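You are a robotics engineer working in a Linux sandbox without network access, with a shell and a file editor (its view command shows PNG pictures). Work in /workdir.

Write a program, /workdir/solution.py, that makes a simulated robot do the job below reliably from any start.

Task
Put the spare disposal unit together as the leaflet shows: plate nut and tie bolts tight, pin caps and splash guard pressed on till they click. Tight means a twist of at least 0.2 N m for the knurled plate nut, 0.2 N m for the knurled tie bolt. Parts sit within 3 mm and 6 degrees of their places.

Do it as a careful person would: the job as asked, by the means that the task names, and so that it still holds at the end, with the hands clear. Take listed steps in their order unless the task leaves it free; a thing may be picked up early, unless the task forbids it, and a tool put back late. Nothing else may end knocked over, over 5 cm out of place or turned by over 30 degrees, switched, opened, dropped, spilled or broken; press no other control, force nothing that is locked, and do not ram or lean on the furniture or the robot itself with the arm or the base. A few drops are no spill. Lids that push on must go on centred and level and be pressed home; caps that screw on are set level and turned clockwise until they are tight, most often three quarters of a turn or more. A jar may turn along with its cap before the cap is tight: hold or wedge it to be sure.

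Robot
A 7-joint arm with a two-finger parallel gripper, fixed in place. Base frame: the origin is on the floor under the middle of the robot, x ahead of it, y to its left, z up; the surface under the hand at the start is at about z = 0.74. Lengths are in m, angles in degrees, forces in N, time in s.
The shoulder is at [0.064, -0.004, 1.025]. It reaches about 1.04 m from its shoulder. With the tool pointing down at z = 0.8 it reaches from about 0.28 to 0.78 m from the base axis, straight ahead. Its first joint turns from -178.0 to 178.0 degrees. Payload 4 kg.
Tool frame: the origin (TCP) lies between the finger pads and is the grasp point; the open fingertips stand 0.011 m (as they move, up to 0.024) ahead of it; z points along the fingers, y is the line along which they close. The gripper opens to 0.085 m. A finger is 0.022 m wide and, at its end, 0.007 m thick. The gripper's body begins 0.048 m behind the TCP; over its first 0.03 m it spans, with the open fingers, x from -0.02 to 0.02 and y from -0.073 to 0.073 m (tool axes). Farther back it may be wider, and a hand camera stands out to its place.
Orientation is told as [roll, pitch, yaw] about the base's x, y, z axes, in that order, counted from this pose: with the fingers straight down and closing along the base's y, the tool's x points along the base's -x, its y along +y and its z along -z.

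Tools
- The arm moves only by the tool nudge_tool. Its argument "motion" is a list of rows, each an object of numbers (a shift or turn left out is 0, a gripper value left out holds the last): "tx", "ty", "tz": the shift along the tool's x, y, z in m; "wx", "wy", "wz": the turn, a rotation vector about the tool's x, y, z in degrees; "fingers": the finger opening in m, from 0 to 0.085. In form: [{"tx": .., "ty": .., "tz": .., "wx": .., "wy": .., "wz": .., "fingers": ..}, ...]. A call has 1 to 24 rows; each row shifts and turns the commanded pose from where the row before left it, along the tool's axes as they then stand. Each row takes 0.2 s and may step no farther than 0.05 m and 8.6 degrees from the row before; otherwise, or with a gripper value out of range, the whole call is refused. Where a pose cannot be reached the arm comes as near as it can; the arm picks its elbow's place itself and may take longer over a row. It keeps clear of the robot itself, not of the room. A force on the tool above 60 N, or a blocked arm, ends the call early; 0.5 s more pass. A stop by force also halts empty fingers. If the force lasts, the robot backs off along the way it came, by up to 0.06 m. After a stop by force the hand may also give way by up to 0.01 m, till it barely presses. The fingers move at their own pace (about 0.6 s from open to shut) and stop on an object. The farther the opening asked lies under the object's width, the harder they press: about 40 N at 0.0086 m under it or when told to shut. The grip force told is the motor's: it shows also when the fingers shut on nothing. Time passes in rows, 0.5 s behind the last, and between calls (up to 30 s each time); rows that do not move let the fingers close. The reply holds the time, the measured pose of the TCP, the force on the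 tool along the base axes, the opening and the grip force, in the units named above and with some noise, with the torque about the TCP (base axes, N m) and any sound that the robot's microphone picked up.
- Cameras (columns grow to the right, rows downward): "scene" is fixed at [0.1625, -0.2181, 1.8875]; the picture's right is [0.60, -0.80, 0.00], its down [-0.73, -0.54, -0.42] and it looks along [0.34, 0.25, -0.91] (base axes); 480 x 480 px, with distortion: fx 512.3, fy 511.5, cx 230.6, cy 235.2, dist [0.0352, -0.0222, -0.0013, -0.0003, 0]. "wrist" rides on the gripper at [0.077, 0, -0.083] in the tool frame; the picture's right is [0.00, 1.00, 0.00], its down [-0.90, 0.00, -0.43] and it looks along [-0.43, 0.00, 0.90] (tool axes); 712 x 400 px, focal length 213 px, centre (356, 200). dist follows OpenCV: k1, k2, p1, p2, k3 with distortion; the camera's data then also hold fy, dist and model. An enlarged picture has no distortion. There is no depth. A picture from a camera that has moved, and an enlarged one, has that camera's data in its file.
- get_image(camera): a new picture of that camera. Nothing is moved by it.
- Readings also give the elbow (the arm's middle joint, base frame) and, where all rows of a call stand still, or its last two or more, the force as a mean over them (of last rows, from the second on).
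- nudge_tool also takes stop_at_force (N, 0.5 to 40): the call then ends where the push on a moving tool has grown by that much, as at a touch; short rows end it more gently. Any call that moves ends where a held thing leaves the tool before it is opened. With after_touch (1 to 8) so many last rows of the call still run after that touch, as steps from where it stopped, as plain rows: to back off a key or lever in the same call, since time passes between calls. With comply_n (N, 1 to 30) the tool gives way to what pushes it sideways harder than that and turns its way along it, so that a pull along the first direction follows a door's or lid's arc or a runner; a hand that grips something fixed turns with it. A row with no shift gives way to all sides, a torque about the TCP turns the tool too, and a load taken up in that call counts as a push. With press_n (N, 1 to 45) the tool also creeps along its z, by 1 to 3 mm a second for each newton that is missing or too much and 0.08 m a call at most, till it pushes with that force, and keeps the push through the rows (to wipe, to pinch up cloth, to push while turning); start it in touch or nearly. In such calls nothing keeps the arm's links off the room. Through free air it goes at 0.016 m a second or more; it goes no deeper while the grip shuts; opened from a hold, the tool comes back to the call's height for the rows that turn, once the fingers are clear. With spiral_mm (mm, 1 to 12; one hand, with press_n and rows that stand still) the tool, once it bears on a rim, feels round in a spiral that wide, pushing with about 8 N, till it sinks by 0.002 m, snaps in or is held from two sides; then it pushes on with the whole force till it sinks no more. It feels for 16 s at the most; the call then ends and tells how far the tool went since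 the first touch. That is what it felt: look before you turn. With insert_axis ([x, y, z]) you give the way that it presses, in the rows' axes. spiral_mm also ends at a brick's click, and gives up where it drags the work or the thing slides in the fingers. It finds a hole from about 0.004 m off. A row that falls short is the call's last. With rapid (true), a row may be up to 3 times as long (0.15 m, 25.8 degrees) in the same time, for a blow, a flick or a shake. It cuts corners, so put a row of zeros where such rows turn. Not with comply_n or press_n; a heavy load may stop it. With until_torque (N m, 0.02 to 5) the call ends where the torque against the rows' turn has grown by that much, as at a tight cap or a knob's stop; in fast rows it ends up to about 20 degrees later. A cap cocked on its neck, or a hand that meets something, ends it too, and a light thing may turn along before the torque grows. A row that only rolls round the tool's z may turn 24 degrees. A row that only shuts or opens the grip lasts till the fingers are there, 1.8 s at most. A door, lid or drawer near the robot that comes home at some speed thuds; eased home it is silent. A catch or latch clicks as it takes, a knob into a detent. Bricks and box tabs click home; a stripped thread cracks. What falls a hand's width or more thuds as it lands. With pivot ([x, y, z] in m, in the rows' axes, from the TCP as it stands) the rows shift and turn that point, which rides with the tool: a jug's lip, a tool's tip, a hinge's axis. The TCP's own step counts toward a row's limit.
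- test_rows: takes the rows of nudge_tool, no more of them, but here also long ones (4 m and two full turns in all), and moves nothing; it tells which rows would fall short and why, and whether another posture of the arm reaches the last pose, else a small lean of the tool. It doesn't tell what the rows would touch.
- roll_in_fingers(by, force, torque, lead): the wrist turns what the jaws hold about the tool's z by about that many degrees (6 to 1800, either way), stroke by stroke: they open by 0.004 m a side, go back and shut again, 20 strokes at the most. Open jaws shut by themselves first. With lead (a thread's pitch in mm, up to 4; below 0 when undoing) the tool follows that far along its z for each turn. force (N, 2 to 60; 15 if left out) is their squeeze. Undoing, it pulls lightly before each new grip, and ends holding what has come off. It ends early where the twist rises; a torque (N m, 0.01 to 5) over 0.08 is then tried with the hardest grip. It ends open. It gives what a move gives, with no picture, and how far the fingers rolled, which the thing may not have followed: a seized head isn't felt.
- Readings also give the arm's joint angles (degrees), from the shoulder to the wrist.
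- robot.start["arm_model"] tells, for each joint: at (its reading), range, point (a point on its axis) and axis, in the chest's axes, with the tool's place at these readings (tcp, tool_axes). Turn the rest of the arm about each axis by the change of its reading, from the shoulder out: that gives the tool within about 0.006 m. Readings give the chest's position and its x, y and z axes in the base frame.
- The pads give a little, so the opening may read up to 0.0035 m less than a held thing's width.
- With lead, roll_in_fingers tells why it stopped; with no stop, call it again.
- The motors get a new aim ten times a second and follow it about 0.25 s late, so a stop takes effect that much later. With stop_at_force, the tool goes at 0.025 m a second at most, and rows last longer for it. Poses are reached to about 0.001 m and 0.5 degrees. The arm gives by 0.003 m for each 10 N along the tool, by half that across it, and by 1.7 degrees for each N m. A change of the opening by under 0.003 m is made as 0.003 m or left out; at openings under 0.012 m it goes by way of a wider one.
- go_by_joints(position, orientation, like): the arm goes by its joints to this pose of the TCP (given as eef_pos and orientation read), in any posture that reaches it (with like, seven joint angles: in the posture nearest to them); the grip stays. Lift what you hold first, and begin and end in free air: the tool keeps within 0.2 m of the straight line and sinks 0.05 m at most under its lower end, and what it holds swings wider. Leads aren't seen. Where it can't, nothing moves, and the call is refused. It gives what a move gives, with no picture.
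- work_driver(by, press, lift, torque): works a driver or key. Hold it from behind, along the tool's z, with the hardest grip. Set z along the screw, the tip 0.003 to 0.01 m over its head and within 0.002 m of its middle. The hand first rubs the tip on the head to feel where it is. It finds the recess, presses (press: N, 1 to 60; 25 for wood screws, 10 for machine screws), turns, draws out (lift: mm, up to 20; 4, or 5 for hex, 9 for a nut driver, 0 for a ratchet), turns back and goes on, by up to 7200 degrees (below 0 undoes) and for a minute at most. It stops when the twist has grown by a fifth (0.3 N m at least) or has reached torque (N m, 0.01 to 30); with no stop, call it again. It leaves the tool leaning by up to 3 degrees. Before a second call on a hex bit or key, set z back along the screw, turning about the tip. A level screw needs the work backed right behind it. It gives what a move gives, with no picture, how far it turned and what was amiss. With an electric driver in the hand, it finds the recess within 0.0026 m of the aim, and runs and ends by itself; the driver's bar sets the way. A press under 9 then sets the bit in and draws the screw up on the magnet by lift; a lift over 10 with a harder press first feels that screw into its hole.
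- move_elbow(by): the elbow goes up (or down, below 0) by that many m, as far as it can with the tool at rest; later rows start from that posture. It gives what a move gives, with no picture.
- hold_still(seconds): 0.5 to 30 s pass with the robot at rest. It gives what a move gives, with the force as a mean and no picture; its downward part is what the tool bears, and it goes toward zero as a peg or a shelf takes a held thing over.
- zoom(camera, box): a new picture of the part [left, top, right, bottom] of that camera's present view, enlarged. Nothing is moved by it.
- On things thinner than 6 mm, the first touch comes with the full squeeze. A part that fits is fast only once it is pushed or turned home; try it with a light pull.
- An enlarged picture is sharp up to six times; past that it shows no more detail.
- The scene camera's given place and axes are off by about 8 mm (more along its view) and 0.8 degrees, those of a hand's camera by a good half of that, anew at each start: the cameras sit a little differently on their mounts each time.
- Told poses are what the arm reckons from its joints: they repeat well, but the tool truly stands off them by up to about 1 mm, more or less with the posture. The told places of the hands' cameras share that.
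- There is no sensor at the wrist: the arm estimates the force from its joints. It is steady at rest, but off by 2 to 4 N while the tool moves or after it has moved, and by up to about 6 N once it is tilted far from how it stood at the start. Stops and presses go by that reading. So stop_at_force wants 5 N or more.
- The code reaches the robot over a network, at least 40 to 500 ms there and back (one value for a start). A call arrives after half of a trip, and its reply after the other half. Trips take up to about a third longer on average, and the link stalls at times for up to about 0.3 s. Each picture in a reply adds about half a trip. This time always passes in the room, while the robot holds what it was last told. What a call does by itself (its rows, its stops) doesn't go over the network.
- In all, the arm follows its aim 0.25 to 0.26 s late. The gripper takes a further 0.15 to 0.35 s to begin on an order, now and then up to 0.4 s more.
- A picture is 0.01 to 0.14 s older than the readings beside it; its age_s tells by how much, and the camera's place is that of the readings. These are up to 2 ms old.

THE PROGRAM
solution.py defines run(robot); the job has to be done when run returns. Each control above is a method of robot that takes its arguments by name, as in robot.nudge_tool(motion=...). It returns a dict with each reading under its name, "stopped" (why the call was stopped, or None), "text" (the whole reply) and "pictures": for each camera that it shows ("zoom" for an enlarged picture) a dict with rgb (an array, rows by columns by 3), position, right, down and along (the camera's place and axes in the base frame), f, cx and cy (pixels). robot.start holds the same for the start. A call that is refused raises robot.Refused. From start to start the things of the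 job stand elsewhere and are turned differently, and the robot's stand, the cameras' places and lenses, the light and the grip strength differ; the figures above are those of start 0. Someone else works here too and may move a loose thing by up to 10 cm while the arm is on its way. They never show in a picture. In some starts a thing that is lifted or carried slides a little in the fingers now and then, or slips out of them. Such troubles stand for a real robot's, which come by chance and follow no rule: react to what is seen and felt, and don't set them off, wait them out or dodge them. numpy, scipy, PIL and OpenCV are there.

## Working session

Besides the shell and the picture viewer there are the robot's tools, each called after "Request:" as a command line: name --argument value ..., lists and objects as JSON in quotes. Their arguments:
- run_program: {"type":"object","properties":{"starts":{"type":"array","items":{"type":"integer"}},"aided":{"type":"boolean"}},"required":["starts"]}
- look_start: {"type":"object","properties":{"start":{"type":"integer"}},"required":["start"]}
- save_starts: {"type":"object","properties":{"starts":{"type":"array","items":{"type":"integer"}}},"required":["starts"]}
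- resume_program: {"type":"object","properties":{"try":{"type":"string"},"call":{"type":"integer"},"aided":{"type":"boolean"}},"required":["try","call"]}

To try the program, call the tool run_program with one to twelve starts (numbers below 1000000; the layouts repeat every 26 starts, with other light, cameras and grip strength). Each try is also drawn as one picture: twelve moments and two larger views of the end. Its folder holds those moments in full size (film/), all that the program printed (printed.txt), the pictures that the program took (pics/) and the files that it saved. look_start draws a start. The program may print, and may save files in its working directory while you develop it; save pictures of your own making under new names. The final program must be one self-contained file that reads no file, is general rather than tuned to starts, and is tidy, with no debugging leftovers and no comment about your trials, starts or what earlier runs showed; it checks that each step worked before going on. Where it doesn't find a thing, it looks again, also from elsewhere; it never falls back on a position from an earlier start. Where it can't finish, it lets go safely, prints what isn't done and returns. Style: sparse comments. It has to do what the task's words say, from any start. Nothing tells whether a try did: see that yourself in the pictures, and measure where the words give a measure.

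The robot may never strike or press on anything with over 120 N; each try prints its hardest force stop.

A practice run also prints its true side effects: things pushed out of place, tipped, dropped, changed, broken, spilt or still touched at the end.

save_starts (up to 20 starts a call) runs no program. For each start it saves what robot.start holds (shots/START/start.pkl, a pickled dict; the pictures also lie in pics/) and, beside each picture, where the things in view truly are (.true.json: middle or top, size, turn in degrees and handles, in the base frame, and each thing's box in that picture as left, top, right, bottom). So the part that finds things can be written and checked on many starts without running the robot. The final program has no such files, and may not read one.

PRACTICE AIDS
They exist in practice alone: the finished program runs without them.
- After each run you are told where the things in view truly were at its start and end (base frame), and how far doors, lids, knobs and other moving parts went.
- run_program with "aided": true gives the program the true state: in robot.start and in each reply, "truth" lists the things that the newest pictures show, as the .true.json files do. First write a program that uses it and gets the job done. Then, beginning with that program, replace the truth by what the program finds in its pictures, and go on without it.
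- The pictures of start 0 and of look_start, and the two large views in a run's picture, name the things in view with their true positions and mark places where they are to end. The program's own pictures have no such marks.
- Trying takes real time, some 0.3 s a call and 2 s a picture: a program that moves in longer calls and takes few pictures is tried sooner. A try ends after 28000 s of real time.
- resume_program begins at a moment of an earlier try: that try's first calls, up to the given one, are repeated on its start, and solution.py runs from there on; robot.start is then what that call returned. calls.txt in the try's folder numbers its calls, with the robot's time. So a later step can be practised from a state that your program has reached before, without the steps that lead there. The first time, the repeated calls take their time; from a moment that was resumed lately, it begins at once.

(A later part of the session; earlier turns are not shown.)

```bash
cd /workdir; cat src/g_hand.py
```

```text
# ---------------------------------------------------------------- handling the parts

# A grip: distance from the part's axis, width, the heights between which it holds, and from which sides.
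Grip = namedtuple("Grip", "radius width low top sides", defaults=[range(0, 360, 15)])
# push: distance from the axis and opening at which the fingertips press on the part's top.
# seat: its height on its base; entry and release: how far above that it engages and is let go.
Part = namedtuple("Part", "name grips push base seat entry release")
PARTS = {
    "seal": Part("shaft seal", [Grip(0, 30, 1.5, 8)], (0, 14), "motor", 85.5, 36.5, 0),
    "plate": Part("turning plate", [Grip(0, 28, 5.5, 15, np.arange(7.5, 360, 15))], (0, 14), "motor", 93.3, 28.7, 0),
    "nut": Part("plate nut", [Grip(0, 26, 8, 20)], None, "motor", 109.3, 12.7, 9),
    "lug": Part("swivel lug", [Grip(0, 26.8, 2, 10, (90, 270)), Grip(0, 12.9, 2, 10, (0, 180))],
                (0, 14), "plate", 4, 18, 0),
    "cap": Part("pin cap", [Grip(0, 14, 3, 11)], (0, 0), "plate", 14.3, 8, 1.5),
    "ring": Part("slotted ring", [Grip(48.9, 5.3, 20, 35)], (49.5, 0), "motor", 85.3, 19.7, 0),
    "gasket": Part("gasket", [Grip(56.4, 11.2, -3, 5.5), Grip(56.4, 11.2, 1.5, 5.5)],
                   (48.9, 12), "motor", 105, 15.5, 14.0),
    "hopper": Part("hopper", [Grip(39.8, 6.4, 64, 86)], (0, 74), "motor", 110.9, 13.1, 0),
    "bolt": Part("tie bolt", [Grip(0, 25, 76, 88), Grip(0, 6, 45, 63), Grip(0, 6, 20, 40)],
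                 None, "motor", 95.7, 9.3, 5.3),
    "mount": Part("mounting ring", [Grip(48.9, 13.4, 4, 9)], (39.8, 13), "hopper", 54, 32, 28.6),
    "guard": Part("splash guard", [Grip(34, 28, 6, 16)], (0, 74), "hopper", 75, 11, 7),
}
PITCH = {"nut": 1.5, "bolt": 1.0}
CLICKING = ("cap", "guard")
LEANS = (0, -8, 8, -15, 15, -22, 22, -30, 30, -38, 38)
STAND_OFF = 70
ASIDE = ((0, 0), (0, 0), (1, 0), (-1, 0), (0, 1), (0, -1), (2, 0), (-2, 0))
Plan = namedtuple("Plan", "grasp width seat")
Site = namedtuple("Site", "base place entry release")


def takes(thing, grip, leans):
    """Tool poses that take a resting part in that grip, leaning by these angles from its axis."""
    T, tip, lying = thing.T, finger_tip(grip.width), tilt_of(thing.T) > 45
    for side, flip, lean in itertools.product(grip.sides, (0, 180) if grip.radius else (0,), leans):
        R = T[:3, :3] @ rotz(side - 90 + flip) @ DOWN @ rot([0, lean, 0])
        middle = apply(T, polar(grip.radius, side, (grip.low * (not thing.toppled) + grip.top) / 2))
        dip = (grip.width / 2 + 12.5) * abs(R[2, 1])
        # The planes that the fingertips stay above: their normals in the tool's axes, and how far down they lie.
        if lying:
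            floors = [(R[2], min(middle[2] - thing.points[:, 2].min() - 2 - dip, 10))]
        else:
            floors = [(T[:3, 2] @ R, (grip.top - grip.low) / 2), (R[2], middle[2] - TABLE - 1 - dip)]
        if (max(up[2] for up, _ in floors) < (-0.9 if thing.toppled else -0.45)
                and min(down for _, down in floors) > (2 if lying else -2)):
            along = np.clip(-12 * floors[0][0][0], -3, 3)
            depth = min((down - 11 * abs(up[0]) - along * up[0]) / -up[2] for up, down in floors)
            yield pose(middle - R @ [along, 0, tip - depth], R)


def pinches(thing):
    """Tool poses that pinch a small part from any side, however it lies, with their widths and bites."""
    body = apply(thing.T, (HEAD if thing.kind == "bolt" else thing.shape).points)
    for side, lean in itertools.product(range(0, 360, 15), range(-40, 73, 8)):
        R, slant = rotz(bearing(thing.T[:, 1]) + side) @ DOWN @ rot([0, lean, 0]), math.sin(math.radians(lean))
        width = np.ptp(body @ R[:, 1])
        foot = np.r_[body.mean(0)[:2] + 3 * R[:2, 2], body[:, 2].min() + 1.5 + (11 - 9 * abs(slant)) * abs(slant)]
        for back, aside in itertools.product(range(0, 21, 4), (0, -3.5, 3.5, -7, 7) if abs(lean) < 10 else (0,)):
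            tip = foot - R @ [aside - 9 * slant, 0, back]
            held = (body - tip) @ R
            touched = (np.abs(held[:, 0]) < 9) & (np.abs(held[:, 1]) > width / 2 - 1)
            if width < 40 and (bite := -held[touched, 2].min(initial=0)) > 2:
                yield pose(tip - finger_tip(width) * R[:, 2], R), width, bite - 0.3 * abs(aside)


def free_opening(kind, width):
    """The opening at which the fingers can be lifted off a part."""
    return (25 if kind == "bolt" else width) + 8


def seat_of(site, base=None):
    base = site.base.T if base is None else base
    return pose(base[:3, 3], rotz(bearing(base[:, 0]))) @ pose(site.place)


def height_over(thing, site):
    return thing.T[2, 3] - seat_of(site)[2, 3]


def ends(site, kind):
    """The poses in which a part may be let go at a site."""
    return [seat_of(site) @ pose(site.release * UP, rotz(turn)) for turn in range(0, 360, period_of(kind) or 15)]


def hover_height(site, kind):
    """How high over its end a part is aimed; lower down, a bolt's tip cannot be told from the hole behind it."""
    depth = site.entry - site.release
    return depth + (20 if kind == "bolt" and depth > 20 else 6)


def aligned(seat, thing):
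    """The seat, turned as near to a part's pose as that part's symmetry allows."""
    turn, period = rotvec(seat[:3, :3].T @ thing.T[:3, :3])[2], period_of(thing.kind)
    return seat @ pose(R=rotz(period * round(turn / period) if period else turn))


class Handler(Bench):
    """Picks parts up and puts them down."""

    def over_unit(self, seat):
        """How far above that seat a part clears the whole unit."""
        return self.summit() + 12 - seat[2, 3]

    def strain(self, T, rise):
        lean, wrist = 180 - tilt_of(T), apply(T, -self.arm.hand * UP)
        room = min(self.arm.room(T), self.arm.room(raised(T, rise)))
        if room < 0 or cv2.pointPolygonTest(self.area, wrist[:2].tolist(), True) < -140:
            return math.inf
        room = min(room, 165 - 0.4 * lean - abs(self.arm.joints(T)[6]))
        mishaps = sum(apart(M, T) < 15 and abs(M[2, 3] - T[2, 3]) < 70 and gap(M, T)[1] < 40 for M in self.mishaps)
        return math.inf if room < 0 else 0.1 * max(0, 10 - room) + (lean / 20) ** 1.5 + 1.5 * mishaps

    def crowding(self, T, opening, but=None):
        room = self.clearance([raised(T, h) for h in (*range(0, 50, 5), 60, 75, 95, 120, 150)], opening, but)
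        return math.inf if room < 0 else 0.4 * max(0, 3.5 - room) + 3 * max(0, 1 - room)

    def hindrance(self, T, width, thing):
        """As crowding, for fingers that must also catch nothing else as they close."""
        return math.inf if self.clearance([T], width + 4, thing) < 0 else self.crowding(T, width + 10)

    def easiest(self, poses, rise, opening, but, extra=lambda T: 0.0):
        """The hand pose that is best reached from above."""
        roll = self.arm.reply["joint angles"][6]
        costs = [(self.strain(T, rise) + self.crowding(T, opening, but) + extra(T)
                  + abs(self.arm.joints(T)[6] - roll) / 400, T) for T in poses if self.strain(T, rise) < math.inf]
        cost, best = min(costs, key=lambda c: c[0], default=(math.inf, None))
        if cost == math.inf:
            raise NoRoom
        return best

    def plan(self, thing, seats, leans=None):
        """The easiest grasp that also lets the hand bring the part down to one of the seats."""
        arm, options, known = self.arm, [], {}

        def once(measure, T, *more):
            key = (measure.__name__, *np.round(T[:3].ravel(), 2))
            if key not in known:
                known[key] = measure(T, *more)
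            return known[key]

        rise = max(self.over_unit(seats[0]), 45)
        leans = leans or (range(-60, 11, 10) if thing.kind == "bolt" else LEANS)
        picks = [(rank, grip.width, pick) for rank, grip in enumerate(PARTS[thing.kind].grips)
                 for pick in takes(thing, grip, leans)]
        for rank, width, pick in picks:
            grasp, strain = inv(pick) @ thing.T, self.strain(pick, 45) + 2 * rank + 15 * abs(pick[2, 1])
            for seat in seats if strain < math.inf else ():
                place = seat @ inv(grasp)
                cost = strain + once(self.strain, place, rise) if abs(place[2, 1]) < 0.3 else math.inf
                if cost < math.inf:
                    roll = [arm.reply["joint angles"][6], once(arm.joints, pick)[6], once(arm.joints, place)[6]]
                    options.append((cost + np.abs(np.diff(roll)).sum() / 400, pick, place, Plan(grasp, width, seat)))
        least, best = math.inf, None
        for cost, pick, place, plan in sorted(options, key=lambda o: o[0]):
            if cost >= least:
                break
            cost += once(self.hindrance, pick, plan.width, thing)
            if cost < least:
                openings = plan.width, free_opening(thing.kind, plan.width)
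                cost += max(once(self.crowding, place, opening, thing) for opening in openings)
            if cost < least:
                least, best = cost, plan
        return best

    def pick(self, thing, plan):
        arm, (grasp, width, _) = self.arm, plan
        self.travel(raised(thing.T @ inv(grasp), 45), width + 10)
        self.confirm(thing)
        goal = thing.T @ inv(grasp)
        if gap(arm.aim, goal)[1] > 20 or min(self.clearance([goal], width + more, thing) for more in (4, 10)) < -1:
            raise Trouble("it lies otherwise than it seemed")
        arm.move(raised(goal, 32))
        if arm.lower(goal, 5) > 2:
            self.lose(thing, "the fingers met something")
        # A hard grip squashes the seal's bore.
        arm.grip(width - (4 if thing.kind == "seal" else 9))
        lag = inv(arm.tool) @ goal
        self.grasp = pose(lag[:3, 3] * [1, 0, 1], rot(rotvec(lag[:3, :3]) * [0, 1, 0])) @ grasp
        self.held, self.width, self.target = thing, width, None
        if not self.holds():
            self.lose(thing, "the fingers did not close on it")
        self.lift_off()

    def lift_off(self):
        """Lifts the held part, and away from the table's edge where there is room."""
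        arm, place = self.arm, self.held.middle[:2]
        clear, inward = raised(arm.aim, 12), np.r_[unit(self.table.mean((0, 1)) - place), 0]
        near_edge = cv2.pointPolygonTest(self.table, place.tolist(), True) < 50
        for shift in (50, 25, 0) if near_edge else (0,):
            way = [clear, *arm.line(shifted(clear, 33 * UP + shift * inward), 20, clear)]
            if arm.room(way[-1]) >= 0 and self.clearance(way, arm.opening) > 12:
                break
        arm.follow(way)

    def holds(self):
        return max(1, self.width - 6) < self.arm.opening < self.width + 3 and self.arm.reply["gripper_force"] > 2

    def check_grasp(self):
        """Sees how the held part sits in the fingers."""
        thing = self.held
        if not self.holds():
            raise Trouble("it slipped out of the fingers")
        view = self.look_at(thing, 8)
        axes, pivot = view.tool[:3, :3], apply(view.tool, 18 * UP)
        fits = []
        for span, swings in ((1.5, [0]), (7, range(-15, 16, 3))):
            poses = [nudged(thing.T, np.r_[0, 0, 0, axes @ [side, swing, 0]], pivot)
                     for swing in swings for side in ((-1.5, 0, 1.5) if thing.kind == "bolt" else [0])]
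            T = scan(view, thing.shape, poses, span, 0.5, axes[:, [0, 2 if span > 2 else 1]].T)
            T = true_up(view, thing.kind, scan(view, thing.shape, [T], 0.5, 0.25, axes[:, :2].T))
            T = fit([view], thing.shape, T, [0.6 * span, 0.5, 0.6 * span, 1, 2, 1], (8, 6, 4, 3, 2, 2), axes, pivot)
            fits.append((shown(view, thing.shape, T) - 0.015 * span - 0.0008 * gap(thing.T, T)[1] ** 2, T))
        score, thing.T = max(fits, key=lambda f: f[0])
        if score < 0.25:
            raise Trouble("it does not sit well in the fingers")
        self.grasp = inv(view.tool) @ thing.T

    def release(self):
        thing, arm = self.held, self.arm
        thing.T, self.held = arm.tool @ self.grasp, None
        arm.grip(free_opening(thing.kind, self.width))
        self.lift(35)

    def set_down(self, rests):
        """Puts the held part on the table, in one of these poses."""
        thing, arm = self.held, self.arm
        self.target, opening = None, free_opening(thing.kind, self.width)
        goal = self.easiest([raised(T, 1) @ inv(self.grasp) for T in rests], 45, opening, thing)
        self.travel(raised(goal, 45))
        arm.lower(raised(goal, max(0, TABLE - apply(goal, hand_balls(arm.opening)[:, :3])[:, 2].min())), 4)
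        self.release()
        thing.T = goal @ self.grasp
        topple = (thing.resting_tilt - tilt_of(thing.T)) * unit(np.cross(UP, thing.T[:3, 2]))
        T = nudged(thing.T, np.r_[0, 0, 0, topple], thing.middle)
        thing.T = raised(T, TABLE - underside(thing.kind, T))

    def rests(self, thing, tilt):
        spins = range(0, 180, 30) if thing.resting_tilt == 180 else [0]
        return [rest(thing.kind, spot, turn, tilt) @ pose(R=rotz(spin))
                for spot in self.free_spots(thing) for turn in range(0, 360, 30) for spin in spins]

    def sight(self, site):
        """Where a seat is, as seen from the hand's present place."""
        base, mouth = site.base, apply(seat_of(site), site.entry * UP)
        view = self.look_at(base, 25, mouth[None]) if self.held.kind == "bolt" else self.look_at(base)
        if base.kind == "plate":
            base.T = pose(base.T[:3, 3], true_up(view, base.kind, base.T)[:3, :3])
        T = scan(view, base.shape, [base.T], 1.0, 0.25, view.camera[:3, :2].T)
        sigma = [0.5, 0.5, 0.3, 0, 0, 2 * (base.kind == "plate")]
        return seat_of(site, fit([view], base.shape, T, sigma, (4, 3, 2, 2)))

    def bring_near(self, base):
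        """Carries the held part low over the table, for as much of the way as is free."""
        arm, middle = self.arm, apply(self.arm.aim @ self.grasp, self.held.shape.ball[0])
        turn = wrap(bearing(base.middle - arm.shoulder) - bearing(middle - arm.shoulder))
        way = arm.line(nudged(arm.aim, np.r_[(base.middle - middle)[:2], 0, 0, 0, turn], middle), 10)
        free = list(itertools.takewhile(lambda T: arm.room(T) >= 0 and self.clearance([T], arm.opening) > 12, way))
        if len(free) > 8:
            arm.move(free[-5])

    def carry(self, site, end):
        self.target = site
        self.bring_near(site.base)
        height = max(hover_height(site, self.held.kind) + 6, self.over_unit(end))
        self.travel(raised(end, height) @ inv(self.grasp))
        self.check_grasp()

    def insert(self, site):
        """Brings the held part down to where it is let go, and tells its seat."""
        thing, arm = self.held, self.arm
        depth, hover = site.entry - site.release, hover_height(site, thing.kind)
        goal = raised(aligned(seat_of(site), thing), site.release) @ inv(self.grasp)
        for aside in ASIDE:
            if arm.room(raised(goal, hover)) < -4 or self.clearance([goal], arm.opening, thing) < -3:
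                raise NoRoom
            arm.lower(raised(goal, hover), 5)
            self.check_grasp()
            seat = aligned(self.sight(site), thing)
            offset = rotz(bearing(arm.aim[:, 1]) + 90)[:, :2] @ aside
            goal = shifted(raised(seat, site.release) @ inv(self.grasp), offset)
            arm.move(raised(goal, depth + 3), 10)
            for above in (depth - 8, 0) if depth > 30 else (0,):
                if (short := arm.lower(raised(goal, above), 2)) > 2:
                    break
            print("DEPTH", thing.kind, (arm.tool[:3, 3] - goal[:3, 3]).round(2))
            if not self.holds():
                raise Trouble("it slipped out of the fingers")
            if short < 2:
                return seat
            arm.move(raised(goal, hover + 3), 10)
        raise Trouble("it does not go into its place")

    def inspect(self, thing, seat, entry):
        """Looks how a part stands over its seat."""
        view = self.look_at(thing, 10)
        heights = np.arange(0, min(entry, 36) + 3, 1.5)
        square, askew = [raised(seat, h) for h in heights], []
        if thing.kind in ("gasket", "mount", "ring", "guard"):
            askew = [raised(seat, h) @ pose(R=rot(polar(tilt, side)))
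                     for h in heights[2::2] for tilt in (4, 8) if h > 0.7 * tilt for side in range(0, 360, 45)]
        if thing.kind == "bolt" and not thing.fast:
            askew = [nudged(raised(seat, h), np.r_[0, 0, 0, polar(tilt, side)], apply(seat, 66 * UP))
                     for h in (1, 9) for tilt in range(2, 17, 2) for side in range(0, 360, 15)]
        fits = []
        for poses in filter(None, (square, askew)):
            T = true_up(view, thing.kind, scan(view, thing.shape, poses, 0.5, 0.5))
            T = fit([view], thing.shape, T, [0.6, 0.6, 1.5, 1, 1, 2 if period_of(thing.kind) else 0])
            fits.append((shown(view, thing.shape, T), 0.75 if poses is askew else 1.0, T))
        score, _, thing.T = max(fits, key=lambda f: f[0] * f[1])
        if score < (0.35 if colour_share(view, thing.kind, thing.T) > 0.3 else 0.55) and not thing.fast:
            self.lose(thing, "it is not seen in its place")

    def stands(self, thing):
        """The holes of the block, in which a lying bolt can be stood up."""
        if thing.kind != "bolt" or tilt_of(thing.T) < 45:
            return []
        block = self.loose("block", thing.T)
        self.look_down(block.middle, 270)
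        self.confirm(block)
        return [Site(block, (x, 0, 6), 34, 4) for x in BLOCK_HOLES]

    def regrasp(self, thing, site):
        """Leaves a part where it can be taken in a better grasp."""
        stands = self.stands(thing)
        for stand in stands:
            if plan := self.plan(thing, ends(stand, thing.kind)):
                self.pick(thing, plan)
                self.carry(stand, plan.seat)
                seat = self.insert(stand)
                self.release()
                thing.T = seat
                return
        # A toppled part is turned most of the way on to its next side, and settles there.
        tilt = thing.resting_tilt - 65 * thing.toppled
        leans = range(-180, 180, 10) if thing.toppled or thing.kind == "bolt" else None
        for onward in [site] + stands[:1]:
            rests = [T for T in self.rests(thing, tilt)
                     if thing.kind != "bolt" or self.plan(Thing(thing.kind, T), ends(onward, thing.kind))]
            if plan := rests and self.plan(thing, rests, leans):
                self.pick(thing, plan)
                return self.set_down([plan.seat])
        self.draw_out(thing)

    def way_out(self, thing):
        """The easiest pinch that the hand reaches along its own axis, as pose and width."""
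        least, best = math.inf, None
        for T, width, bite in pinches(thing):
            way = [T @ pose(-back * UP) for back in range(0, STAND_OFF + 1, 5)]
            cost = self.strain(T, 0) + self.strain(way[-1], 45) + 0.7 * max(0, 12 - bite)
            if cost < least and min(self.clearance([T], width + more, thing) for more in (0, 7)) >= 0:
                if (room := self.clearance(way, width + 7)) >= 0:
                    cost += self.crowding(way[-1], width + 7) + 2 * max(0, 3 - room)
                    least, best = (cost, (T, width)) if cost < least else (least, best)
        return best

    def draw_out(self, thing):
        """Takes a part out of a tight corner and leaves it in the open."""
        if not (way := self.way_out(thing)):
            self.lose(thing, "it lies where the hand cannot take it")
        arm, (goal, width), seen = self.arm, way, focus(thing.kind, thing.T)
        self.travel(goal @ pose(-STAND_OFF * UP), width + 7)
        self.confirm(thing)
        goal = shifted(goal, (focus(thing.kind, thing.T) - seen) * [1, 1, 0])
        arm.move(goal @ pose(-STAND_OFF * UP))
        arm.lower(goal, 5)
        arm.grip(width - 12)
        self.held, self.grasp, self.width, self.target = thing, inv(arm.tool) @ thing.T, width, None
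        if arm.reply["gripper_force"] < 2 or arm.opening < 4:
            self.lose(thing, "the fingers did not close on it")
        self.width = arm.opening
        arm.move(goal @ pose(-STAND_OFF * UP), 10)
        self.set_down([nudged(thing.T, np.r_[spot - seen[:2], TABLE - underside(thing.kind, thing.T), 0, 0, turn], seen)
                       for spot in self.free_spots(thing) for turn in range(0, 360, 30)])
        self.lose(thing, "it had to be moved first")

    def fetch(self, thing, site):
        """Takes a part and carries it over that site."""
        for _ in range(5):
            if plan := not thing.toppled and self.plan(thing, ends(site, thing.kind)):
                self.pick(thing, plan)
                return self.carry(site, plan.seat)
            self.regrasp(thing, site)
        raise Trouble("no grasp brings it to its place")

    def recover(self):
        """Gets the hand free and empty after a mishap."""
        arm, thing, site = self.arm, self.held, self.target
        if thing:
            thing.T = arm.tool @ self.grasp
        if thing and self.holds():
            self.lift(np.clip(self.over_unit(thing.T), 0, 110))
            with contextlib.suppress(NoRoom):
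                return self.set_down(self.rests(thing, thing.resting_tilt))
            return self.set_down([T for lean in (-45, -25, 25) for T in self.rests(thing, thing.resting_tilt + lean)])
        if thing:
            self.forget(thing)
        arm.grip(free_opening(thing and thing.kind, arm.opening))
        self.lift(40 * (arm.aim[2, 3] < TABLE + 300))
        if thing and site and site.base.on_unit and apart(thing.T, seat_of(site)) < 50:
            # It may have fallen into its place.
            thing.T = aligned(seat_of(site), thing)
            self.things.append(thing)
            self.inspect(thing, thing.T, site.entry)
            thing.on_unit = True
```

```bash
cd /workdir; cat src/h_job.py
```

```text
# ---------------------------------------------------------------- the job

THREAD_TURNS = 6
HARD_TWIST, TWISTS, LEAST_TWIST = 0.45, (0.32, 0.32, 0.26, 0.26), 0.25
TRIES = 10


class Job(Handler):
    def site(self, kind, place):
        part = PARTS[kind]
        return Site(self.the(part.base), (*place[:2], part.seat), part.entry, part.release)

    def occupant(self, kind, site):
        return next((t for t in self.all(kind) if t.on_unit and apart(t.T, seat_of(site)) < 25), None)

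    def sits(self, thing, site, height=0.0):
        """Looks whether a part sits squarely, no more than that high over its seat."""
        self.inspect(thing, aligned(seat_of(site), thing), site.entry)
        seat = aligned(seat_of(site), thing)
        return height_over(thing, site) < height + 2.7 and gap(seat, thing.T)[1] < 4.5 and apart(seat, thing.T) < 3

    def put_on(self, thing, site):
        arm = self.arm
        if thing.kind == "bolt":
            ears = [Site(self.the("hopper"), (*hole[:2], -15), 69, site.entry + 9) for hole in HOLES]
            ear = min(ears, key=lambda e: apart(seat_of(e), seat_of(site)))
            self.fetch(thing, ear._replace(release=site.release))
            self.insert(ear)
            self.check_grasp()
        else:
            self.fetch(thing, site)
        self.insert(site)
        if thing.kind == "cap":
            start = arm.aim
            self.push(thing, raised(start, -22), 1.5, 28)
            arm.move(raised(start, arm.tool[2, 3] - start[2, 3]), 6)
        thing.on_unit = True
        self.release()
        return thing

    def push(self, thing, goal, stride, force):
        clicks = self.arm.clicks
        self.arm.feel(self.arm.line(goal, stride), force)
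        thing.fast = thing.kind in CLICKING and self.arm.clicks > clicks

    def press(self, thing, seat, force):
        """Pushes a part down with the fingertips, on its high side if it is a ring."""
        part, arm = PARTS[thing.kind], self.arm
        radius, opening = part.push
        top = part.grips[0].top + finger_tip(opening)
        rise = max(0, thing.T[2, 3] - seat[2, 3]) + 15
        poses = [seat @ pose(polar(radius, side, top), rotz(side + flip) @ DOWN)
                 for side in ((90,) if thing.kind == "lug" else range(0, 360, 15)) for flip in (-90, 90)]
        goal = self.easiest(poses, rise, opening, thing, lambda T: (T[:2, 3] - seat[:2, 3]) @ thing.T[:2, 2])
        self.travel(raised(goal, rise), opening)
        self.push(thing, raised(goal, -0.7 * force), 2, force)
        print("DEPTH press", thing.kind, (arm.tool[:3, 3] - goal[:3, 3]).round(2))
        # Fingers that the push has splayed spring back, which stops a move as a lost load would.
        with contextlib.suppress(Trouble):
            arm.move(raised(goal, 8), 10)
        arm.move(raised(goal, rise), 10)
        self.lift(20)

    def installed(self, thing, site):
        if thing.fast:
            thing.T = aligned(seat_of(site), thing)
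            return True
        return self.sits(thing, site, site.release if thing.kind in PITCH else 0) and thing.kind not in CLICKING

    def install(self, kind, place):
        part, site = PARTS[kind], self.site(kind, place)
        thing = self.occupant(kind, site) or self.put_on(self.loose(kind, seat_of(site)), site)
        forces = [32, 38, 40] if kind in CLICKING else [10, 15] if part.push else []
        while not self.installed(thing, site):
            if not forces or apart(thing.T, seat_of(site)) > 4:
                thing.on_unit = False
                raise Trouble("it does not sit in its place")
            self.press(thing, aligned(seat_of(site), thing), forces.pop(0))

    def reach_head(self, kind, place):
        """Brings the open fingers over the knurled head of a nut or a bolt."""
        arm, grip, site = self.arm, PARTS[kind].grips[0], self.site(kind, place)
        if not self.occupant(kind, site):
            self.install(kind, place)
        thing = self.occupant(kind, site)
        thing.T = raised(seat_of(site), height_over(thing, site))
        goal = self.easiest(takes(thing, grip, [0]), 18, grip.width + 12, thing, lambda T: abs(arm.joints(T)[6]) / 100)
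        self.travel(raised(goal, 18), grip.width + 10)
        self.grasp = inv(goal) @ thing.T
        return thing, site

    def turn_head(self, thing, site, by, twist):
        """Tells how far the fingers rolled, and the twist that stopped them, if any."""
        arm, pitch, width = self.arm, PITCH[thing.kind], PARTS[thing.kind].grips[0].width
        if arm.opening < width + 6:
            arm.grip(width + 10)
        arm.lower(thing.T @ inv(self.grasp), 5)
        reply = arm.call("roll_in_fingers", by=by, torque=twist, lead=pitch)
        arm.aim, rolled, stopped = arm.tool, reply.get("fingers rolled", 0.0), reply["stopped"] or ""
        thing.T = raised(thing.T, -np.clip(height_over(thing, site), 0, pitch * rolled / 360))
        if "torque asked for" not in stopped:
            twist = max(map(float, re.findall(r"([\d.]+) N m", stopped)), default=0.0)
        return rolled, twist

    def leave_head(self, thing, site):
        self.arm.grip(PARTS[thing.kind].grips[0].width + 12)
        self.lift(35)
        if not self.sits(thing, site):
            # Where the thread has not taken, the part is put in anew.
            thing.on_unit = thing.fast or height_over(thing, site) < site.release - 1
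            raise Trouble("it did not screw down")

    def screw_in(self, kind, place):
        """Turns a part till just short of its seat; bolts that all stand so draw the hopper down level."""
        thing, site = self.reach_head(kind, place)
        turns = height_over(thing, site) / PITCH[kind]
        left = 360 * (THREAD_TURNS if turns > 0.7 * THREAD_TURNS else turns - 1) - 12
        while left > 6:
            rolled, twist = self.turn_head(thing, site, min(left, 1800), HARD_TWIST)
            left = 0 if twist or rolled < 6 else left - rolled
        self.leave_head(thing, site)

    def tighten(self, kind, place):
        thing, site = self.reach_head(kind, place)
        self.turn_head(thing, site, 180, HARD_TWIST)
        tight = any(self.turn_head(thing, site, 540, twist)[1] >= LEAST_TWIST for twist in TWISTS)
        thing.fast = thing.fast or tight
        self.leave_head(thing, site)
        if not tight:
            raise Trouble("it did not come tight")

    def carry_out(self, action, kind, place):
        for attempt in range(TRIES):
            try:
                if attempt:
                    self.recover()
                return action(self, kind, place)
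            except Trouble as trouble:
                self.mishaps.append(self.arm.tool)
                if attempt == TRIES - 1 or isinstance(trouble, Hopeless):
                    raise

    def withdraw(self):
        for _ in range(2):
            with contextlib.suppress(Trouble):
                if self.held:
                    self.recover()
        with contextlib.suppress(Trouble):
            if self.held:
                self.arm.lower(raised(self.arm.aim, TABLE - self.arm.aim[2, 3]), 5)
                self.release()
            self.lift(max(0, TABLE + 330 - self.arm.aim[2, 3]))


AXIS = [np.zeros(3)]
PINS = [polar(PIN_RADIUS, side) for side in (0, 180)]
HOLES = [polar(EAR_RADIUS, ear) for ear in EARS]
LEAFLET = [
    (Job.install, "seal", AXIS),
    (Job.install, "plate", AXIS),
    (Job.install, "nut", AXIS), (Job.screw_in, "nut", AXIS), (Job.tighten, "nut", AXIS),
    (Job.install, "lug", PINS),
    (Job.install, "cap", PINS),
    (Job.install, "ring", AXIS),
    (Job.install, "gasket", AXIS),
    (Job.install, "hopper", AXIS),
    (Job.install, "bolt", HOLES), (Job.screw_in, "bolt", HOLES), (Job.tighten, "bolt", HOLES + HOLES[:2]),
    (Job.install, "mount", AXIS),
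    (Job.install, "guard", AXIS),
]
STEPS = [(action, kind, place) for action, kind, places in LEAFLET for place in places]


def run(robot):
    job, left = Job(robot), list(STEPS)
    try:
        job.survey()
        while left:
            job.carry_out(*left[0])
            left.pop(0)
        print("The disposal unit is put together.")
    except Trouble as trouble:
        undone = dict.fromkeys("%s the %s" % (action.__name__, PARTS[kind].name) for action, kind, _ in left)
        print("Stopped, as %s. Not done: %s." % (trouble, ", ".join(undone).replace("_", " ")))
    job.withdraw()
```

```bash
cd /workdir; cat src/e_arm.py src/f_bench.py
```

```text
# ---------------------------------------------------------------- the arm

class Trouble(Exception):
    """A step did not work out."""


class NoRoom(Trouble):
    def __init__(self):
        super().__init__("the hand has no room there")


class Hopeless(Trouble):
    """Trying again would not help."""


def between(A, B, share):
    turn = rotvec(A[:3, :3].T @ B[:3, :3])
    return pose(A[:3, 3] + share * (B[:3, 3] - A[:3, 3]), A[:3, :3] @ rot(share * turn))


def gap(A, B):
    return np.linalg.norm(B[:3, 3] - A[:3, 3]), np.linalg.norm(rotvec(A[:3, :3].T @ B[:3, :3]))


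class Arm:
    def __init__(self, robot):
        self.robot, self.reply = robot, robot.start
        self.aim, self.clicks = self.tool, 0
        model = robot.start["arm_model"]
        points = 1000 * (np.array(model["point"] + [model["tcp"]]) + robot.start["chest position"])
        self.shoulder = np.r_[points[0, :2], points[1, 2]]
        self.upper, self.fore, self.hand = (np.linalg.norm(points[i + 2] - points[i]) for i in (1, 3, 5))

    @property
    def tool(self):
        R = Rotation.from_euler("xyz", self.reply["orientation"], degrees=True).as_matrix()
        return pose(1000 * np.array(self.reply["eef_pos"]), R @ DOWN)

    @property
    def opening(self):
        return 1000 * self.reply["grip_width"]

    def joints(self, T):
        """Joint angles with the elbow up, or None out of reach."""
        wrist = T[:3, 3] - self.hand * T[:3, 2] - self.shoulder
        cosine = (wrist @ wrist - self.upper ** 2 - self.fore ** 2) / (2 * self.upper * self.fore)
        if abs(cosine) > 1:
            return None
        bend = math.acos(cosine)
        lift = math.atan2(math.hypot(*wrist[:2]), wrist[2]) - math.atan2(self.fore * math.sin(bend),
                                                                         self.upper + self.fore * cosine)
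        R = (rotz(bearing(wrist)) @ rot([0, math.degrees(lift + bend), 0])).T @ T[:3, :3]
        return np.array([bearing(wrist), math.degrees(lift), 0, math.degrees(bend), -bearing(R[:, 2]), tilt_of(R),
                         wrap(180 - bearing([-R[2, 0], R[2, 1]]))])

    def forward(self, q):
        upper = rotz(q[0]) @ rot([0, q[1], 0])
        fore = upper @ rotz(-q[2]) @ rot([0, q[3], 0])
        R = fore @ rotz(-q[4]) @ rot([0, q[5], 0]) @ rotz(180 - q[6])
        return pose(self.shoulder + self.upper * upper[:, 2] + self.fore * fore[:, 2] + self.hand * R[:, 2], R)

    def room(self, T):
        """Degrees left before the elbow or the wrist nears its end or a stretched posture."""
        q = self.joints(T)
        if q is None:
            return -99.0
        return min(0.6 * (q[3] - 7), 141 - q[3], 125 - abs(q[4]), q[5] - 12, 113 - q[5])

    def call(self, name, **arguments):
        try:
            self.reply = getattr(self.robot, name)(**arguments)
        except self.robot.Refused as refusal:
            raise Trouble("a move was refused (%s)" % refusal)
        self.clicks += any(sound in str(self.reply.get("heard")) for sound in ("snap", "click"))
        return self.reply

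    def rows(self, poses, fingers=None):
        rows, last = [], self.aim
        for T in poses:
            step = inv(last) @ T
            values = np.r_[step[:3, 3] / 1000, rotvec(step[:3, :3])].tolist()
            rows.append(dict(zip(("tx", "ty", "tz", "wx", "wy", "wz"), values)))
            if fingers is not None:
                rows[-1]["fingers"] = float(np.clip(fingers, 0, 85)) / 1000
            last = T
        return rows

    def line(self, goal, stride=45.0, start=None):
        start = self.aim if start is None else start
        length, angle = gap(start, goal)
        n = int(max(length / stride, angle / 8)) + 1
        return [between(start, goal, (i + 1) / n) for i in range(n)]

    def course(self, start, goal):
        """The joint angles that go() passes on its way from start, which is near the present pose."""
        a, b = np.array(self.reply["joint angles"]), self.joints(goal)
        if self.joints(self.aim) is not None:
            a += wrap(self.joints(start) - self.joints(self.aim))
        return np.linspace(a, b, int(np.abs(b - a) @ [0.8, 0.8, 0.5, 0.6, 0.3, 0.4, 0.1]) + 2)

    def swing(self, start, goal):
        poses = [self.forward(q) for q in self.course(start, goal)[:-1]]
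        error = start[:3, 3] - poses[0][:3, 3]
        return [shifted(T, (1 - i / len(poses)) * error) for i, T in enumerate(poses)] + [goal]

    def go(self, goal):
        """Goes by the joints, in stages where the way bends too much for one, and by rows where that is refused."""
        course, way = self.course(self.aim, goal), self.swing(self.aim, goal)
        sag = min(way[0][2, 3], goal[2, 3]) - min(T[2, 3] for T in way)
        stages = np.linspace(0, len(way) - 1, max(len(way) // 70, int(sag / 35)) + 2).astype(int)
        for first, last in itertools.pairwise(stages):
            angles = Rotation.from_matrix(way[last][:3, :3] @ DOWN).as_euler("xyz", degrees=True)
            try:
                self.call("go_by_joints", position=(way[last][:3, 3] / 1000).tolist(), orientation=angles.tolist(),
                          like=course[last].tolist())
            except Trouble:
                marks = [self.aim, *way[first + 3:last:3], way[last]]
                self.follow([T for a, b in itertools.pairwise(marks) for T in self.line(b, 45, a)])
            else:
                self.arrive(way[last])

    def arrive(self, goal):
        length, angle = gap(goal, self.tool)
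        self.aim = self.tool if length > 1.6 or angle > 0.8 else goal
        stopped, force = self.reply["stopped"], np.array(self.reply["force"])
        if stopped and np.linalg.norm(force) > 15:
            self.call("nudge_tool", motion=self.rows(self.line(shifted(self.aim, 20 * unit(force)), 10)))
            self.aim = self.tool
        if stopped or length > 20 or angle > 6:
            raise Trouble("a move fell short (%s)" % (stopped or "out of reach"))

    def follow(self, poses, fingers=None):
        for batch in itertools.batched(poses + poses[-1:], 24):
            self.call("nudge_tool", motion=self.rows(batch, fingers))
            self.arrive(batch[-1])

    def move(self, goal, stride=30.0, fingers=None):
        """Moves straight through free air."""
        self.follow(self.line(goal, stride), fingers)

    def feel(self, poses, force):
        """Moves till it meets that force; tells whether it did."""
        for batch in itertools.batched(poses, 24):
            if self.call("nudge_tool", motion=self.rows(batch), stop_at_force=force)["stopped"]:
                way = [between(a, b, s) for a, b in zip([self.aim, *batch], batch) for s in np.linspace(0, 1, 20)]
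                self.aim = min(way, key=lambda T: gap(T, self.tool)[0])
                return True
            self.aim = batch[-1]
        return False

    def lower(self, goal, stride):
        """Feels its way to the goal and tells how far above it the tool ends."""
        # The force reading jumps at times without a touch, so a stop is put to the test.
        for force in (8, 13):
            if not self.feel(self.line(goal, stride), force) or gap(self.tool, goal)[0] < 1.2:
                break
        return self.tool[2, 3] - goal[2, 3]

    def grip(self, opening):
        self.call("nudge_tool", motion=self.rows([self.aim], opening))


class HandCamera:
    def __init__(self, arm):
        self.arm = arm
        self.lens = arm.robot.start["pictures"]["wrist"]
        self.correction = np.eye(4)
        self.offsets = []

    def look(self, points=None, box=None, most=6.0):
        """An enlarged picture that holds these points, or that box."""
        tool, size = self.arm.tool, np.array(self.lens["rgb"].shape[1::-1], float)
        if box is None:
            q = apply(inv(tool @ MOUNT @ self.correction), points)
            uv = self.lens["f"] * q[:, :2] / np.maximum(q[:, 2:], 10) + [self.lens["cx"], self.lens["cy"]]
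            low, high = uv.min(0).clip(0, size), uv.max(0).clip(0, size)
            half = size / 2 * np.clip(((high - low) / size).max(), 1 / most, 0.85)
            middle = np.clip((low + high) / 2, half, size - half)
            box = np.r_[middle - half, middle + half].tolist()
        picture = dict(self.arm.robot.zoom(camera="wrist", box=box)["pictures"]["zoom"])
        # The camera's place and the tool's are told from origins that lie slightly apart.
        self.offsets.append((tool @ MOUNT)[:3, 3] / 1000 - picture["position"])
        picture["position"] = picture["position"] + np.median(self.offsets, axis=0)
        tool = camera_pose(picture) @ inv(MOUNT)
        return View(picture, self.correction, tool, [(finger_shape(self.arm.opening), tool, 0.6)])


# ---------------------------------------------------------------- what stands where

COUNTS = {"bolt": 3, "cap": 2, "lug": 2}
SHELVES = {"motor": [86, 105], "plate": [4], "rack": [12], "block": [40], "guard": [16], "hopper": [54, 86],
           "mount": [9]}
# Many things look a little like the plain lug, and knurled edges show poorly from near.
LEEWAY = {"lug": -0.15, "nut": 0.05, "bolt": 0.05}
WIDE = [170, 38, 542, 247]
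CUBE = np.array(list(itertools.product((-1, 1), repeat=3)))


class Thing:
    def __init__(self, kind, T):
        self.kind, self.shape, self.T = kind, SHAPES[kind], T
        self.on_unit, self.fast = kind == "motor", False

    @property
    def middle(self):
        return apply(self.T, self.shape.ball[0])

    @property
    def points(self):
        return apply(self.T, self.shape.points[::3])

    @property
    def toppled(self):
        return self.kind != "bolt" and tilt_of(self.T) > 45

    @property
    def resting_tilt(self):
        return min(TILTS[self.kind], key=lambda tilt: abs(tilt - tilt_of(self.T)))

    def clearance(self, balls):
        near = np.linalg.norm(balls[:, :3] - self.middle, axis=1) < balls[:, 3] + self.shape.ball[1] + 40
        if not near.any():
            return 40.0
        return (self.shape.distance(apply(inv(self.T), balls[near, :3])) - balls[near, 3]).min()

    def overlaps(self, other):
        core = self.middle + 0.85 * (self.points - self.middle)
        return max(np.mean(other.shape.distance(apply(inv(other.T), p)) < 1) for p in (core, self.points)) > 0.25


class Bench:
    """The things on the table, how to see them and how to move among them."""

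    def __init__(self, robot):
        self.arm = Arm(robot)
        self.camera = HandCamera(self.arm)
        self.scene = View(robot.start["pictures"]["scene"])
        self.things, self.misses, self.mishaps, self.lost = [], [], [], {}
        self.table, self.air, self.area = None, None, None
        self.held, self.grasp, self.width, self.target = None, None, None, None

    def all(self, kind):
        return [t for t in self.things if t.kind == kind]

    def the(self, kind):
        return self.all(kind)[0]

    def summit(self):
        return max(t.points[:, 2].max() for t in self.things if t.on_unit)

    def missing(self):
        return [kind for kind in LOOKS if len(self.all(kind)) < COUNTS.get(kind, 1)]

    def forget(self, thing):
        self.things.remove(thing)
        self.lost[thing.kind], self.held = thing.middle, None

    def lose(self, thing, why):
        self.misses.append((thing.kind, thing.T))
        self.forget(thing)
        raise Trouble(why)

    def loose(self, kind, near):
        """The nearest such part that is not yet on the unit."""
        if all(t.on_unit for t in self.all(kind)):
            self.search(kind, self.lost.get(kind))
        return min((t for t in self.all(kind) if not t.on_unit), key=lambda t: apart(t.T, near))

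    def free_spots(self, thing):
        """Roomy places for a part where the table is easily reached: two near it, and more if it must be turned over."""
        radius = 70 if thing.kind == "bolt" else thing.shape.ball[1] + 25 * thing.toppled
        x, y, w, h = cv2.boundingRect(self.table)
        others, spots = [t for t in self.things if t is not thing], []
        for spot in itertools.product(range(x, x + w, 15), range(y, y + h, 15)):
            if 350 < math.dist(spot, self.arm.shoulder[:2]) < 620 + 80 * thing.toppled:
                ball = np.array([[*spot, TABLE + 10, radius]])
                room = min(cv2.pointPolygonTest(self.table, spot, True) - radius, *(t.clearance(ball) for t in others))
                spots.append((min(room, 35) - 0.03 * math.dist(spot, thing.middle[:2]), spot))
        chosen, (count, spacing) = [], (6, 90) if thing.toppled else (2, 25)
        for _, spot in sorted(spots, reverse=True):
            if len(chosen) < count and all(math.dist(spot, other) > spacing for other in chosen):
                chosen.append(np.array(spot))
        return chosen

    # ---- moving

    def clearance(self, tools, opening, but=None):
        """The least gap that the hand, and what it holds, leaves at any of these poses."""
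        balls = hand_balls(opening)
        if self.held and self.held is not but:
            load = apply(self.grasp, self.held.shape.points[::4])
            balls = np.vstack([balls, np.c_[load, np.zeros(len(load))]])
        balls = np.vstack([np.c_[apply(T, balls[:, :3]), balls[:, 3]] for T in tools])
        gaps = [t.clearance(balls) for t in self.things if t not in (self.held, but)]
        gaps.append((balls[:, 2] - balls[:, 3] - TABLE)[balls[:, 3] > 5].min())
        return min(gaps)

    def within_reach(self, T, pivot=None):
        """That pose, leant about the pivot or the TCP till the arm reaches it."""
        axis = polar(1, bearing(apply(T, -self.arm.hand * UP) - self.arm.shoulder) + 90)
        poses = (nudged(T, np.r_[0, 0, 0, angle * axis], T[:3, 3] if pivot is None else pivot)
                 for angle in sorted(range(-50, 51), key=abs))
        return next((leant for leant in poses if self.arm.room(leant) >= 0), T)

    def lift(self, by):
        self.arm.move(self.within_reach(raised(self.arm.aim, by)), 15)

    def travel(self, goal, fingers=None):
        """Goes to a pose in free air, over whatever is in the way."""
        arm = self.arm
        opening = arm.opening if fingers is None else fingers
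        least = min(0, self.clearance([arm.aim, goal], opening)) - 2
        levels = np.arange(max(TABLE + 125, min(arm.aim[2, 3], goal[2, 3])), TABLE + 500, 20)
        for wanted, level in itertools.product((22, 6), levels):
            a, b = (self.within_reach(raised(T, max(0, level - T[2, 3]))) for T in (arm.aim, goal))
            if (min(arm.room(a), arm.room(b)) >= 0 and self.clearance(arm.swing(a, b), opening) >= wanted
                    and self.clearance(arm.line(a, 10) + arm.line(goal, 10, b), opening) >= least):
                break
        else:
            raise Trouble("there is no free way for the arm")
        if gap(arm.aim, a)[0] > 1 or fingers is not None and abs(fingers - arm.opening) > 2:
            arm.move(a, fingers=fingers)
        arm.go(b)
        arm.move(goal)

    # ---- looking

    def screen(self, view, but=None):
        view.screens[1:] = [(t.shape, t.T, 0.4) for t in self.things if t is not but]
        return view

    def look_at(self, thing, margin=6.0, points=None):
        if self.held:
            self.held.T = self.arm.tool @ self.grasp
        points = ((thing.points[::2] if points is None else points)[:, None] + margin * CUBE).reshape(-1, 3)
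        view = self.camera.look(points, most=2.8 if thing.kind == "nut" else 6.0)
        if self.held:
            self.held.T = view.tool @ self.grasp
        return self.screen(view, thing)

    def look_down(self, place, height):
        """A wide view from above that place, or from as near as the room is known to be free."""
        while self.air is not None and cv2.pointPolygonTest(self.air, place[:2].tolist(), True) < 0:
            place = place + 10 * unit(self.the("motor").middle - place)
        side = math.copysign(90, self.arm.reply["joint angles"][6])
        R = rotz(bearing(place[:2] - self.arm.shoulder[:2]) - side) @ DOWN @ rot([0, 10, 0])
        spot = np.array([*place[:2], TABLE])
        self.travel(self.within_reach(pose(spot + height * UP - R @ MOUNT[:3, 3], R), spot), 85)
        return self.camera.look(box=WIDE)

    def touches(self, thing):
        balls = np.c_[thing.points, np.zeros(len(thing.points))]
        return any(t.clearance(balls) < 3 for t in self.things if t is not thing)

    def postures(self, view, thing):
        """The fit for each way in which a thing may lie, with a bonus for the likelier ones."""
        kind = thing.kind
        if kind == "bolt" and tilt_of(thing.T) < 20:
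            return [(0, standing(view, thing.T))]
        T = settle(view, kind, scan(view, thing.shape, [thing.T], 6, 0.6))
        sides = list(tumbled(view, kind, T))
        fits = [(0.03, settle(view, kind, true_up(view, kind, T))), *((0, T) for T in sides)]
        if kind != "block" and self.touches(thing):
            fits += [(-0.08, leaning(view, kind, T)) for T in sides]
        return fits

    def recognise(self, thing):
        """Looks closely how a loose thing lies, and tells how well the picture bears that out."""
        view, kind, shape = self.look_at(thing, 10), thing.kind, thing.shape
        fits = [(support(view, shape, T), bonus, T) for bonus, T in self.postures(view, thing)]
        score, _, thing.T = max(fits, key=lambda f: f[0] + f[1])
        return score + LEEWAY.get(kind, 0) - 0.2 * (colour_share(view, kind, thing.T) < 0.3)

    def confirm(self, thing):
        if self.recognise(thing) < 0.4:
            self.lose(thing, "it is not where it was")

    def borne(self, thing):
        return underside(thing.kind, thing.T) < TABLE + 3 + RACK * (thing.kind == "gasket") or self.touches(thing)

    def plausible(self, thing, clear=False):
        """Whether a thing may be there. One that is clearly seen may lie in or round things that look unlike it."""
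        alike = ("nut", "bolt") if thing.kind in ("nut", "bolt") else (thing.kind,)
        return self.borne(thing) and not any(thing.overlaps(t) for t in self.things if t.kind in alike or not clear)

    def add(self, thing, view):
        self.things.append(thing)
        if thing.kind == "gasket" and abs(thing.T[2, 3] - TABLE - RACK) < 4 and not self.touches(thing):
            self.things = [t for t in self.things if t.kind != "rack"]
            self.things.append(Thing("rack", find_rack(self.screen(view), thing.T)))

    def take_stock(self, views, kinds=LOOKS):
        """Adds the missing things that these views show."""
        for kind in (k for k in self.missing() if k in kinds):
            found = [(*f, view) for view in views for f in detect(self.screen(view), kind)]
            for score, T, view in sorted(found, key=lambda f: -f[0]):
                if score > LOOKS[kind][3] and kind in self.missing() and self.plausible(Thing(kind, T)):
                    self.add(Thing(kind, T), view)

    def arc(self, outward):
        """Places along an arc over the table."""
        middle = self.scene.on_level(self.scene.centre, TABLE) - self.arm.shoulder
        radius = np.clip(np.linalg.norm(middle[:2]), 420, 600) + outward
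        way = math.copysign(1, bearing(middle) - bearing(self.arm.aim[:3, 3] - self.arm.shoulder))
        return [self.arm.shoulder + polar(radius, bearing(middle) + way * turn) for turn in range(-60, 61, 20)]

    def sweep(self, outward):
        return [self.look_down(place, 430) for place in self.arc(outward)]

    def candidates(self, view, kind):
        """What may be such a thing in a wide view."""
        shelves = [round(t.T[2, 3]) + height for t in self.things for height in SHELVES.get(t.kind, ())
                   if view.covers(view.project(t.middle))]
        things = [Thing(kind, T) for score, T in detect(view, kind, shelves) if score > 0.38 * LOOKS[kind][3]]
        things = list(filter(self.borne, things))[:3]
        if kind == "bolt":
            holes = [block.T @ pose((x, 0, 6)) for block in self.all("block") for x in BLOCK_HOLES]
            holes += [self.the("motor").T @ pose(polar(EAR_RADIUS, ear, 102)) for ear in EARS]
            things += [Thing(kind, T) for T in holes if colour_share(view, kind, T) > 0.4]
        return things

    def odd_ones(self, views, kind, tried):
        """What several wide views show of such a thing in an odd pose, as (evidence, thing)."""
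        on_top = np.r_[self.the("motor").T[:2, 3], self.summit() + SHAPES[kind].ball[0][2] - 5]
        points = crossings(views, kind) if kind in BRIGHT else [] if kind == "lug" else [on_top]
        for point in [p for p in points if sum(math.dist(p, q) < 12 for q in tried) < 2][:2]:
            near = [view for view in views if view.covers(view.project(point), 20)][:4]
            if len(near) > 1 and near[0] is views[0]:
                tried.append(point)
                thing = Thing(kind, propped(near, kind, point))
                if max(colour_share(view, kind, thing.T) for view in near) > 0.4:
                    yield sorted(support(view, thing.shape, thing.T) for view in near)[-2], thing

    def search(self, kind, near):
        """Looks for a missing thing from above a place, from round it, and then all over the table."""
        motor = self.the("motor")
        places = [] if near is None else [near] + [near + polar(110, a) for a in (0, 120, 240)]
        places += [motor.middle + polar(150, a) for a in range(0, 360, 72)] + self.arc(-110) + self.arc(70)[::-1]
        seen, views, tried = [(-math.inf, None, None)], [], []
        for place in places:
            height = self.summit() - TABLE + 210 if math.dist(place[:2], motor.middle[:2]) < 200 else 330
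            views.insert(0, view := self.screen(self.look_down(place, height)))
            plain = ((self.recognise(thing), thing) for thing in self.candidates(view, kind))
            odd = (found for found in self.odd_ones(views, kind, tried) if found[0] > 0.66)
            for score, thing in itertools.chain(plain, odd):
                if score > 0.42 and self.plausible(thing, score > 0.68):
                    misses = sum(k == kind and apart(T, thing.T) < 8 for k, T in self.misses)
                    seen.append((score - 0.04 * misses, thing, view))
                if seen[-1][0] > 0.7:
                    break
            score, thing, view = max(seen, key=lambda s: s[0])
            if score > (0.54 if len(views) > 3 else 0.66):
                break
        if not thing:
            raise Hopeless("it was not found")
        self.add(thing, view)

    def calibrate(self, views):
        """Finds how the hand camera really sits, from views of the motor from all sides."""
        motor = self.the("motor")
        views = [v for v in views if share_in_view(self.screen(v, motor), motor.shape, motor.T) > 0.8]
        facing = bearing(motor.T[:3, 3] - self.arm.shoulder)
        side = math.copysign(1, self.arm.reply["joint angles"][6])
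        for turn, lean, height in ((140, 0, 175), (50, 10, 190), (-50, 0, 175), (-140, -10, 200)):
            R = rotz(facing - side * turn) @ DOWN @ rot([0, lean, 0])
            self.travel(self.within_reach(pose(motor.T[:3, 3] + polar(-15, facing, height), R)))
            views.append(self.look_at(motor, 10))
        for span in (24, 3):
            sightings = []
            for view in views:
                poses = [shifted(motor.T, z * view.camera[:3, 2]) for z in range(-span, span + 1, 3)]
                T = scan(view, motor.shape, poses, span, 1.2, view.camera[:3, :2].T)
                sightings.append(fit([view], motor.shape, T, [5, 5, 5, 0.7, 0.7, 1.5], (8, 6, 5, 4, 3, 2, 2),
                                     pivot=apply(T, 105 * UP)))
            scores = np.array([shown(v, motor.shape, T, 1.5) for v, T in zip(views, sightings)])
            good = np.flatnonzero(scores > 0.75 * scores.max())
            self.camera.correction, motor.T = solve_mount([views[i] for i in good], [sightings[i] for i in good])
            for view in views:
                view.camera = view.told @ self.camera.correction
        motor.T = max((motor.T @ pose(R=rotz(turn)) for turn in (0, 120, 240)),
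                      key=lambda T: sum(shown(v, OUTLET, T @ OUTLET_PLACE, 2.5) for v in views))

    def survey(self):
        views = []
        for outward in (0, -110, 80):
            views += self.sweep(outward)
            self.take_stock(views, ["motor"])
            if self.all("motor"):
                break
        else:
            raise Trouble("the motor was not found")
        self.calibrate(views)
        for view in views:
            view.camera = view.told @ self.camera.correction
        self.take_stock(views, ["gasket"])
        work = np.vstack([t.points for t in self.things])
        self.things.append(Thing("leaflet", find_leaflet(views, self.scene, work)))
        self.take_stock(views)
        for outward in (-130, 60):
            if self.missing():
                self.take_stock(self.sweep(outward))
        self.mark_out()
        while self.missing():
            self.search(self.missing()[0], None)
            self.mark_out()

    def mark_out(self):
        """Outlines the table, the air that the camera may enter, and the area for the wrist."""
        feet = np.vstack([t.points[t.points[:, 2] < TABLE + 30] for t in self.things])
        self.table, self.air, self.area = (cv2.convexHull(np.vstack([feet, *more])[:, :2].astype(np.float32))
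                                           for more in ([], self.arc(0), [self.arm.shoulder]))
```

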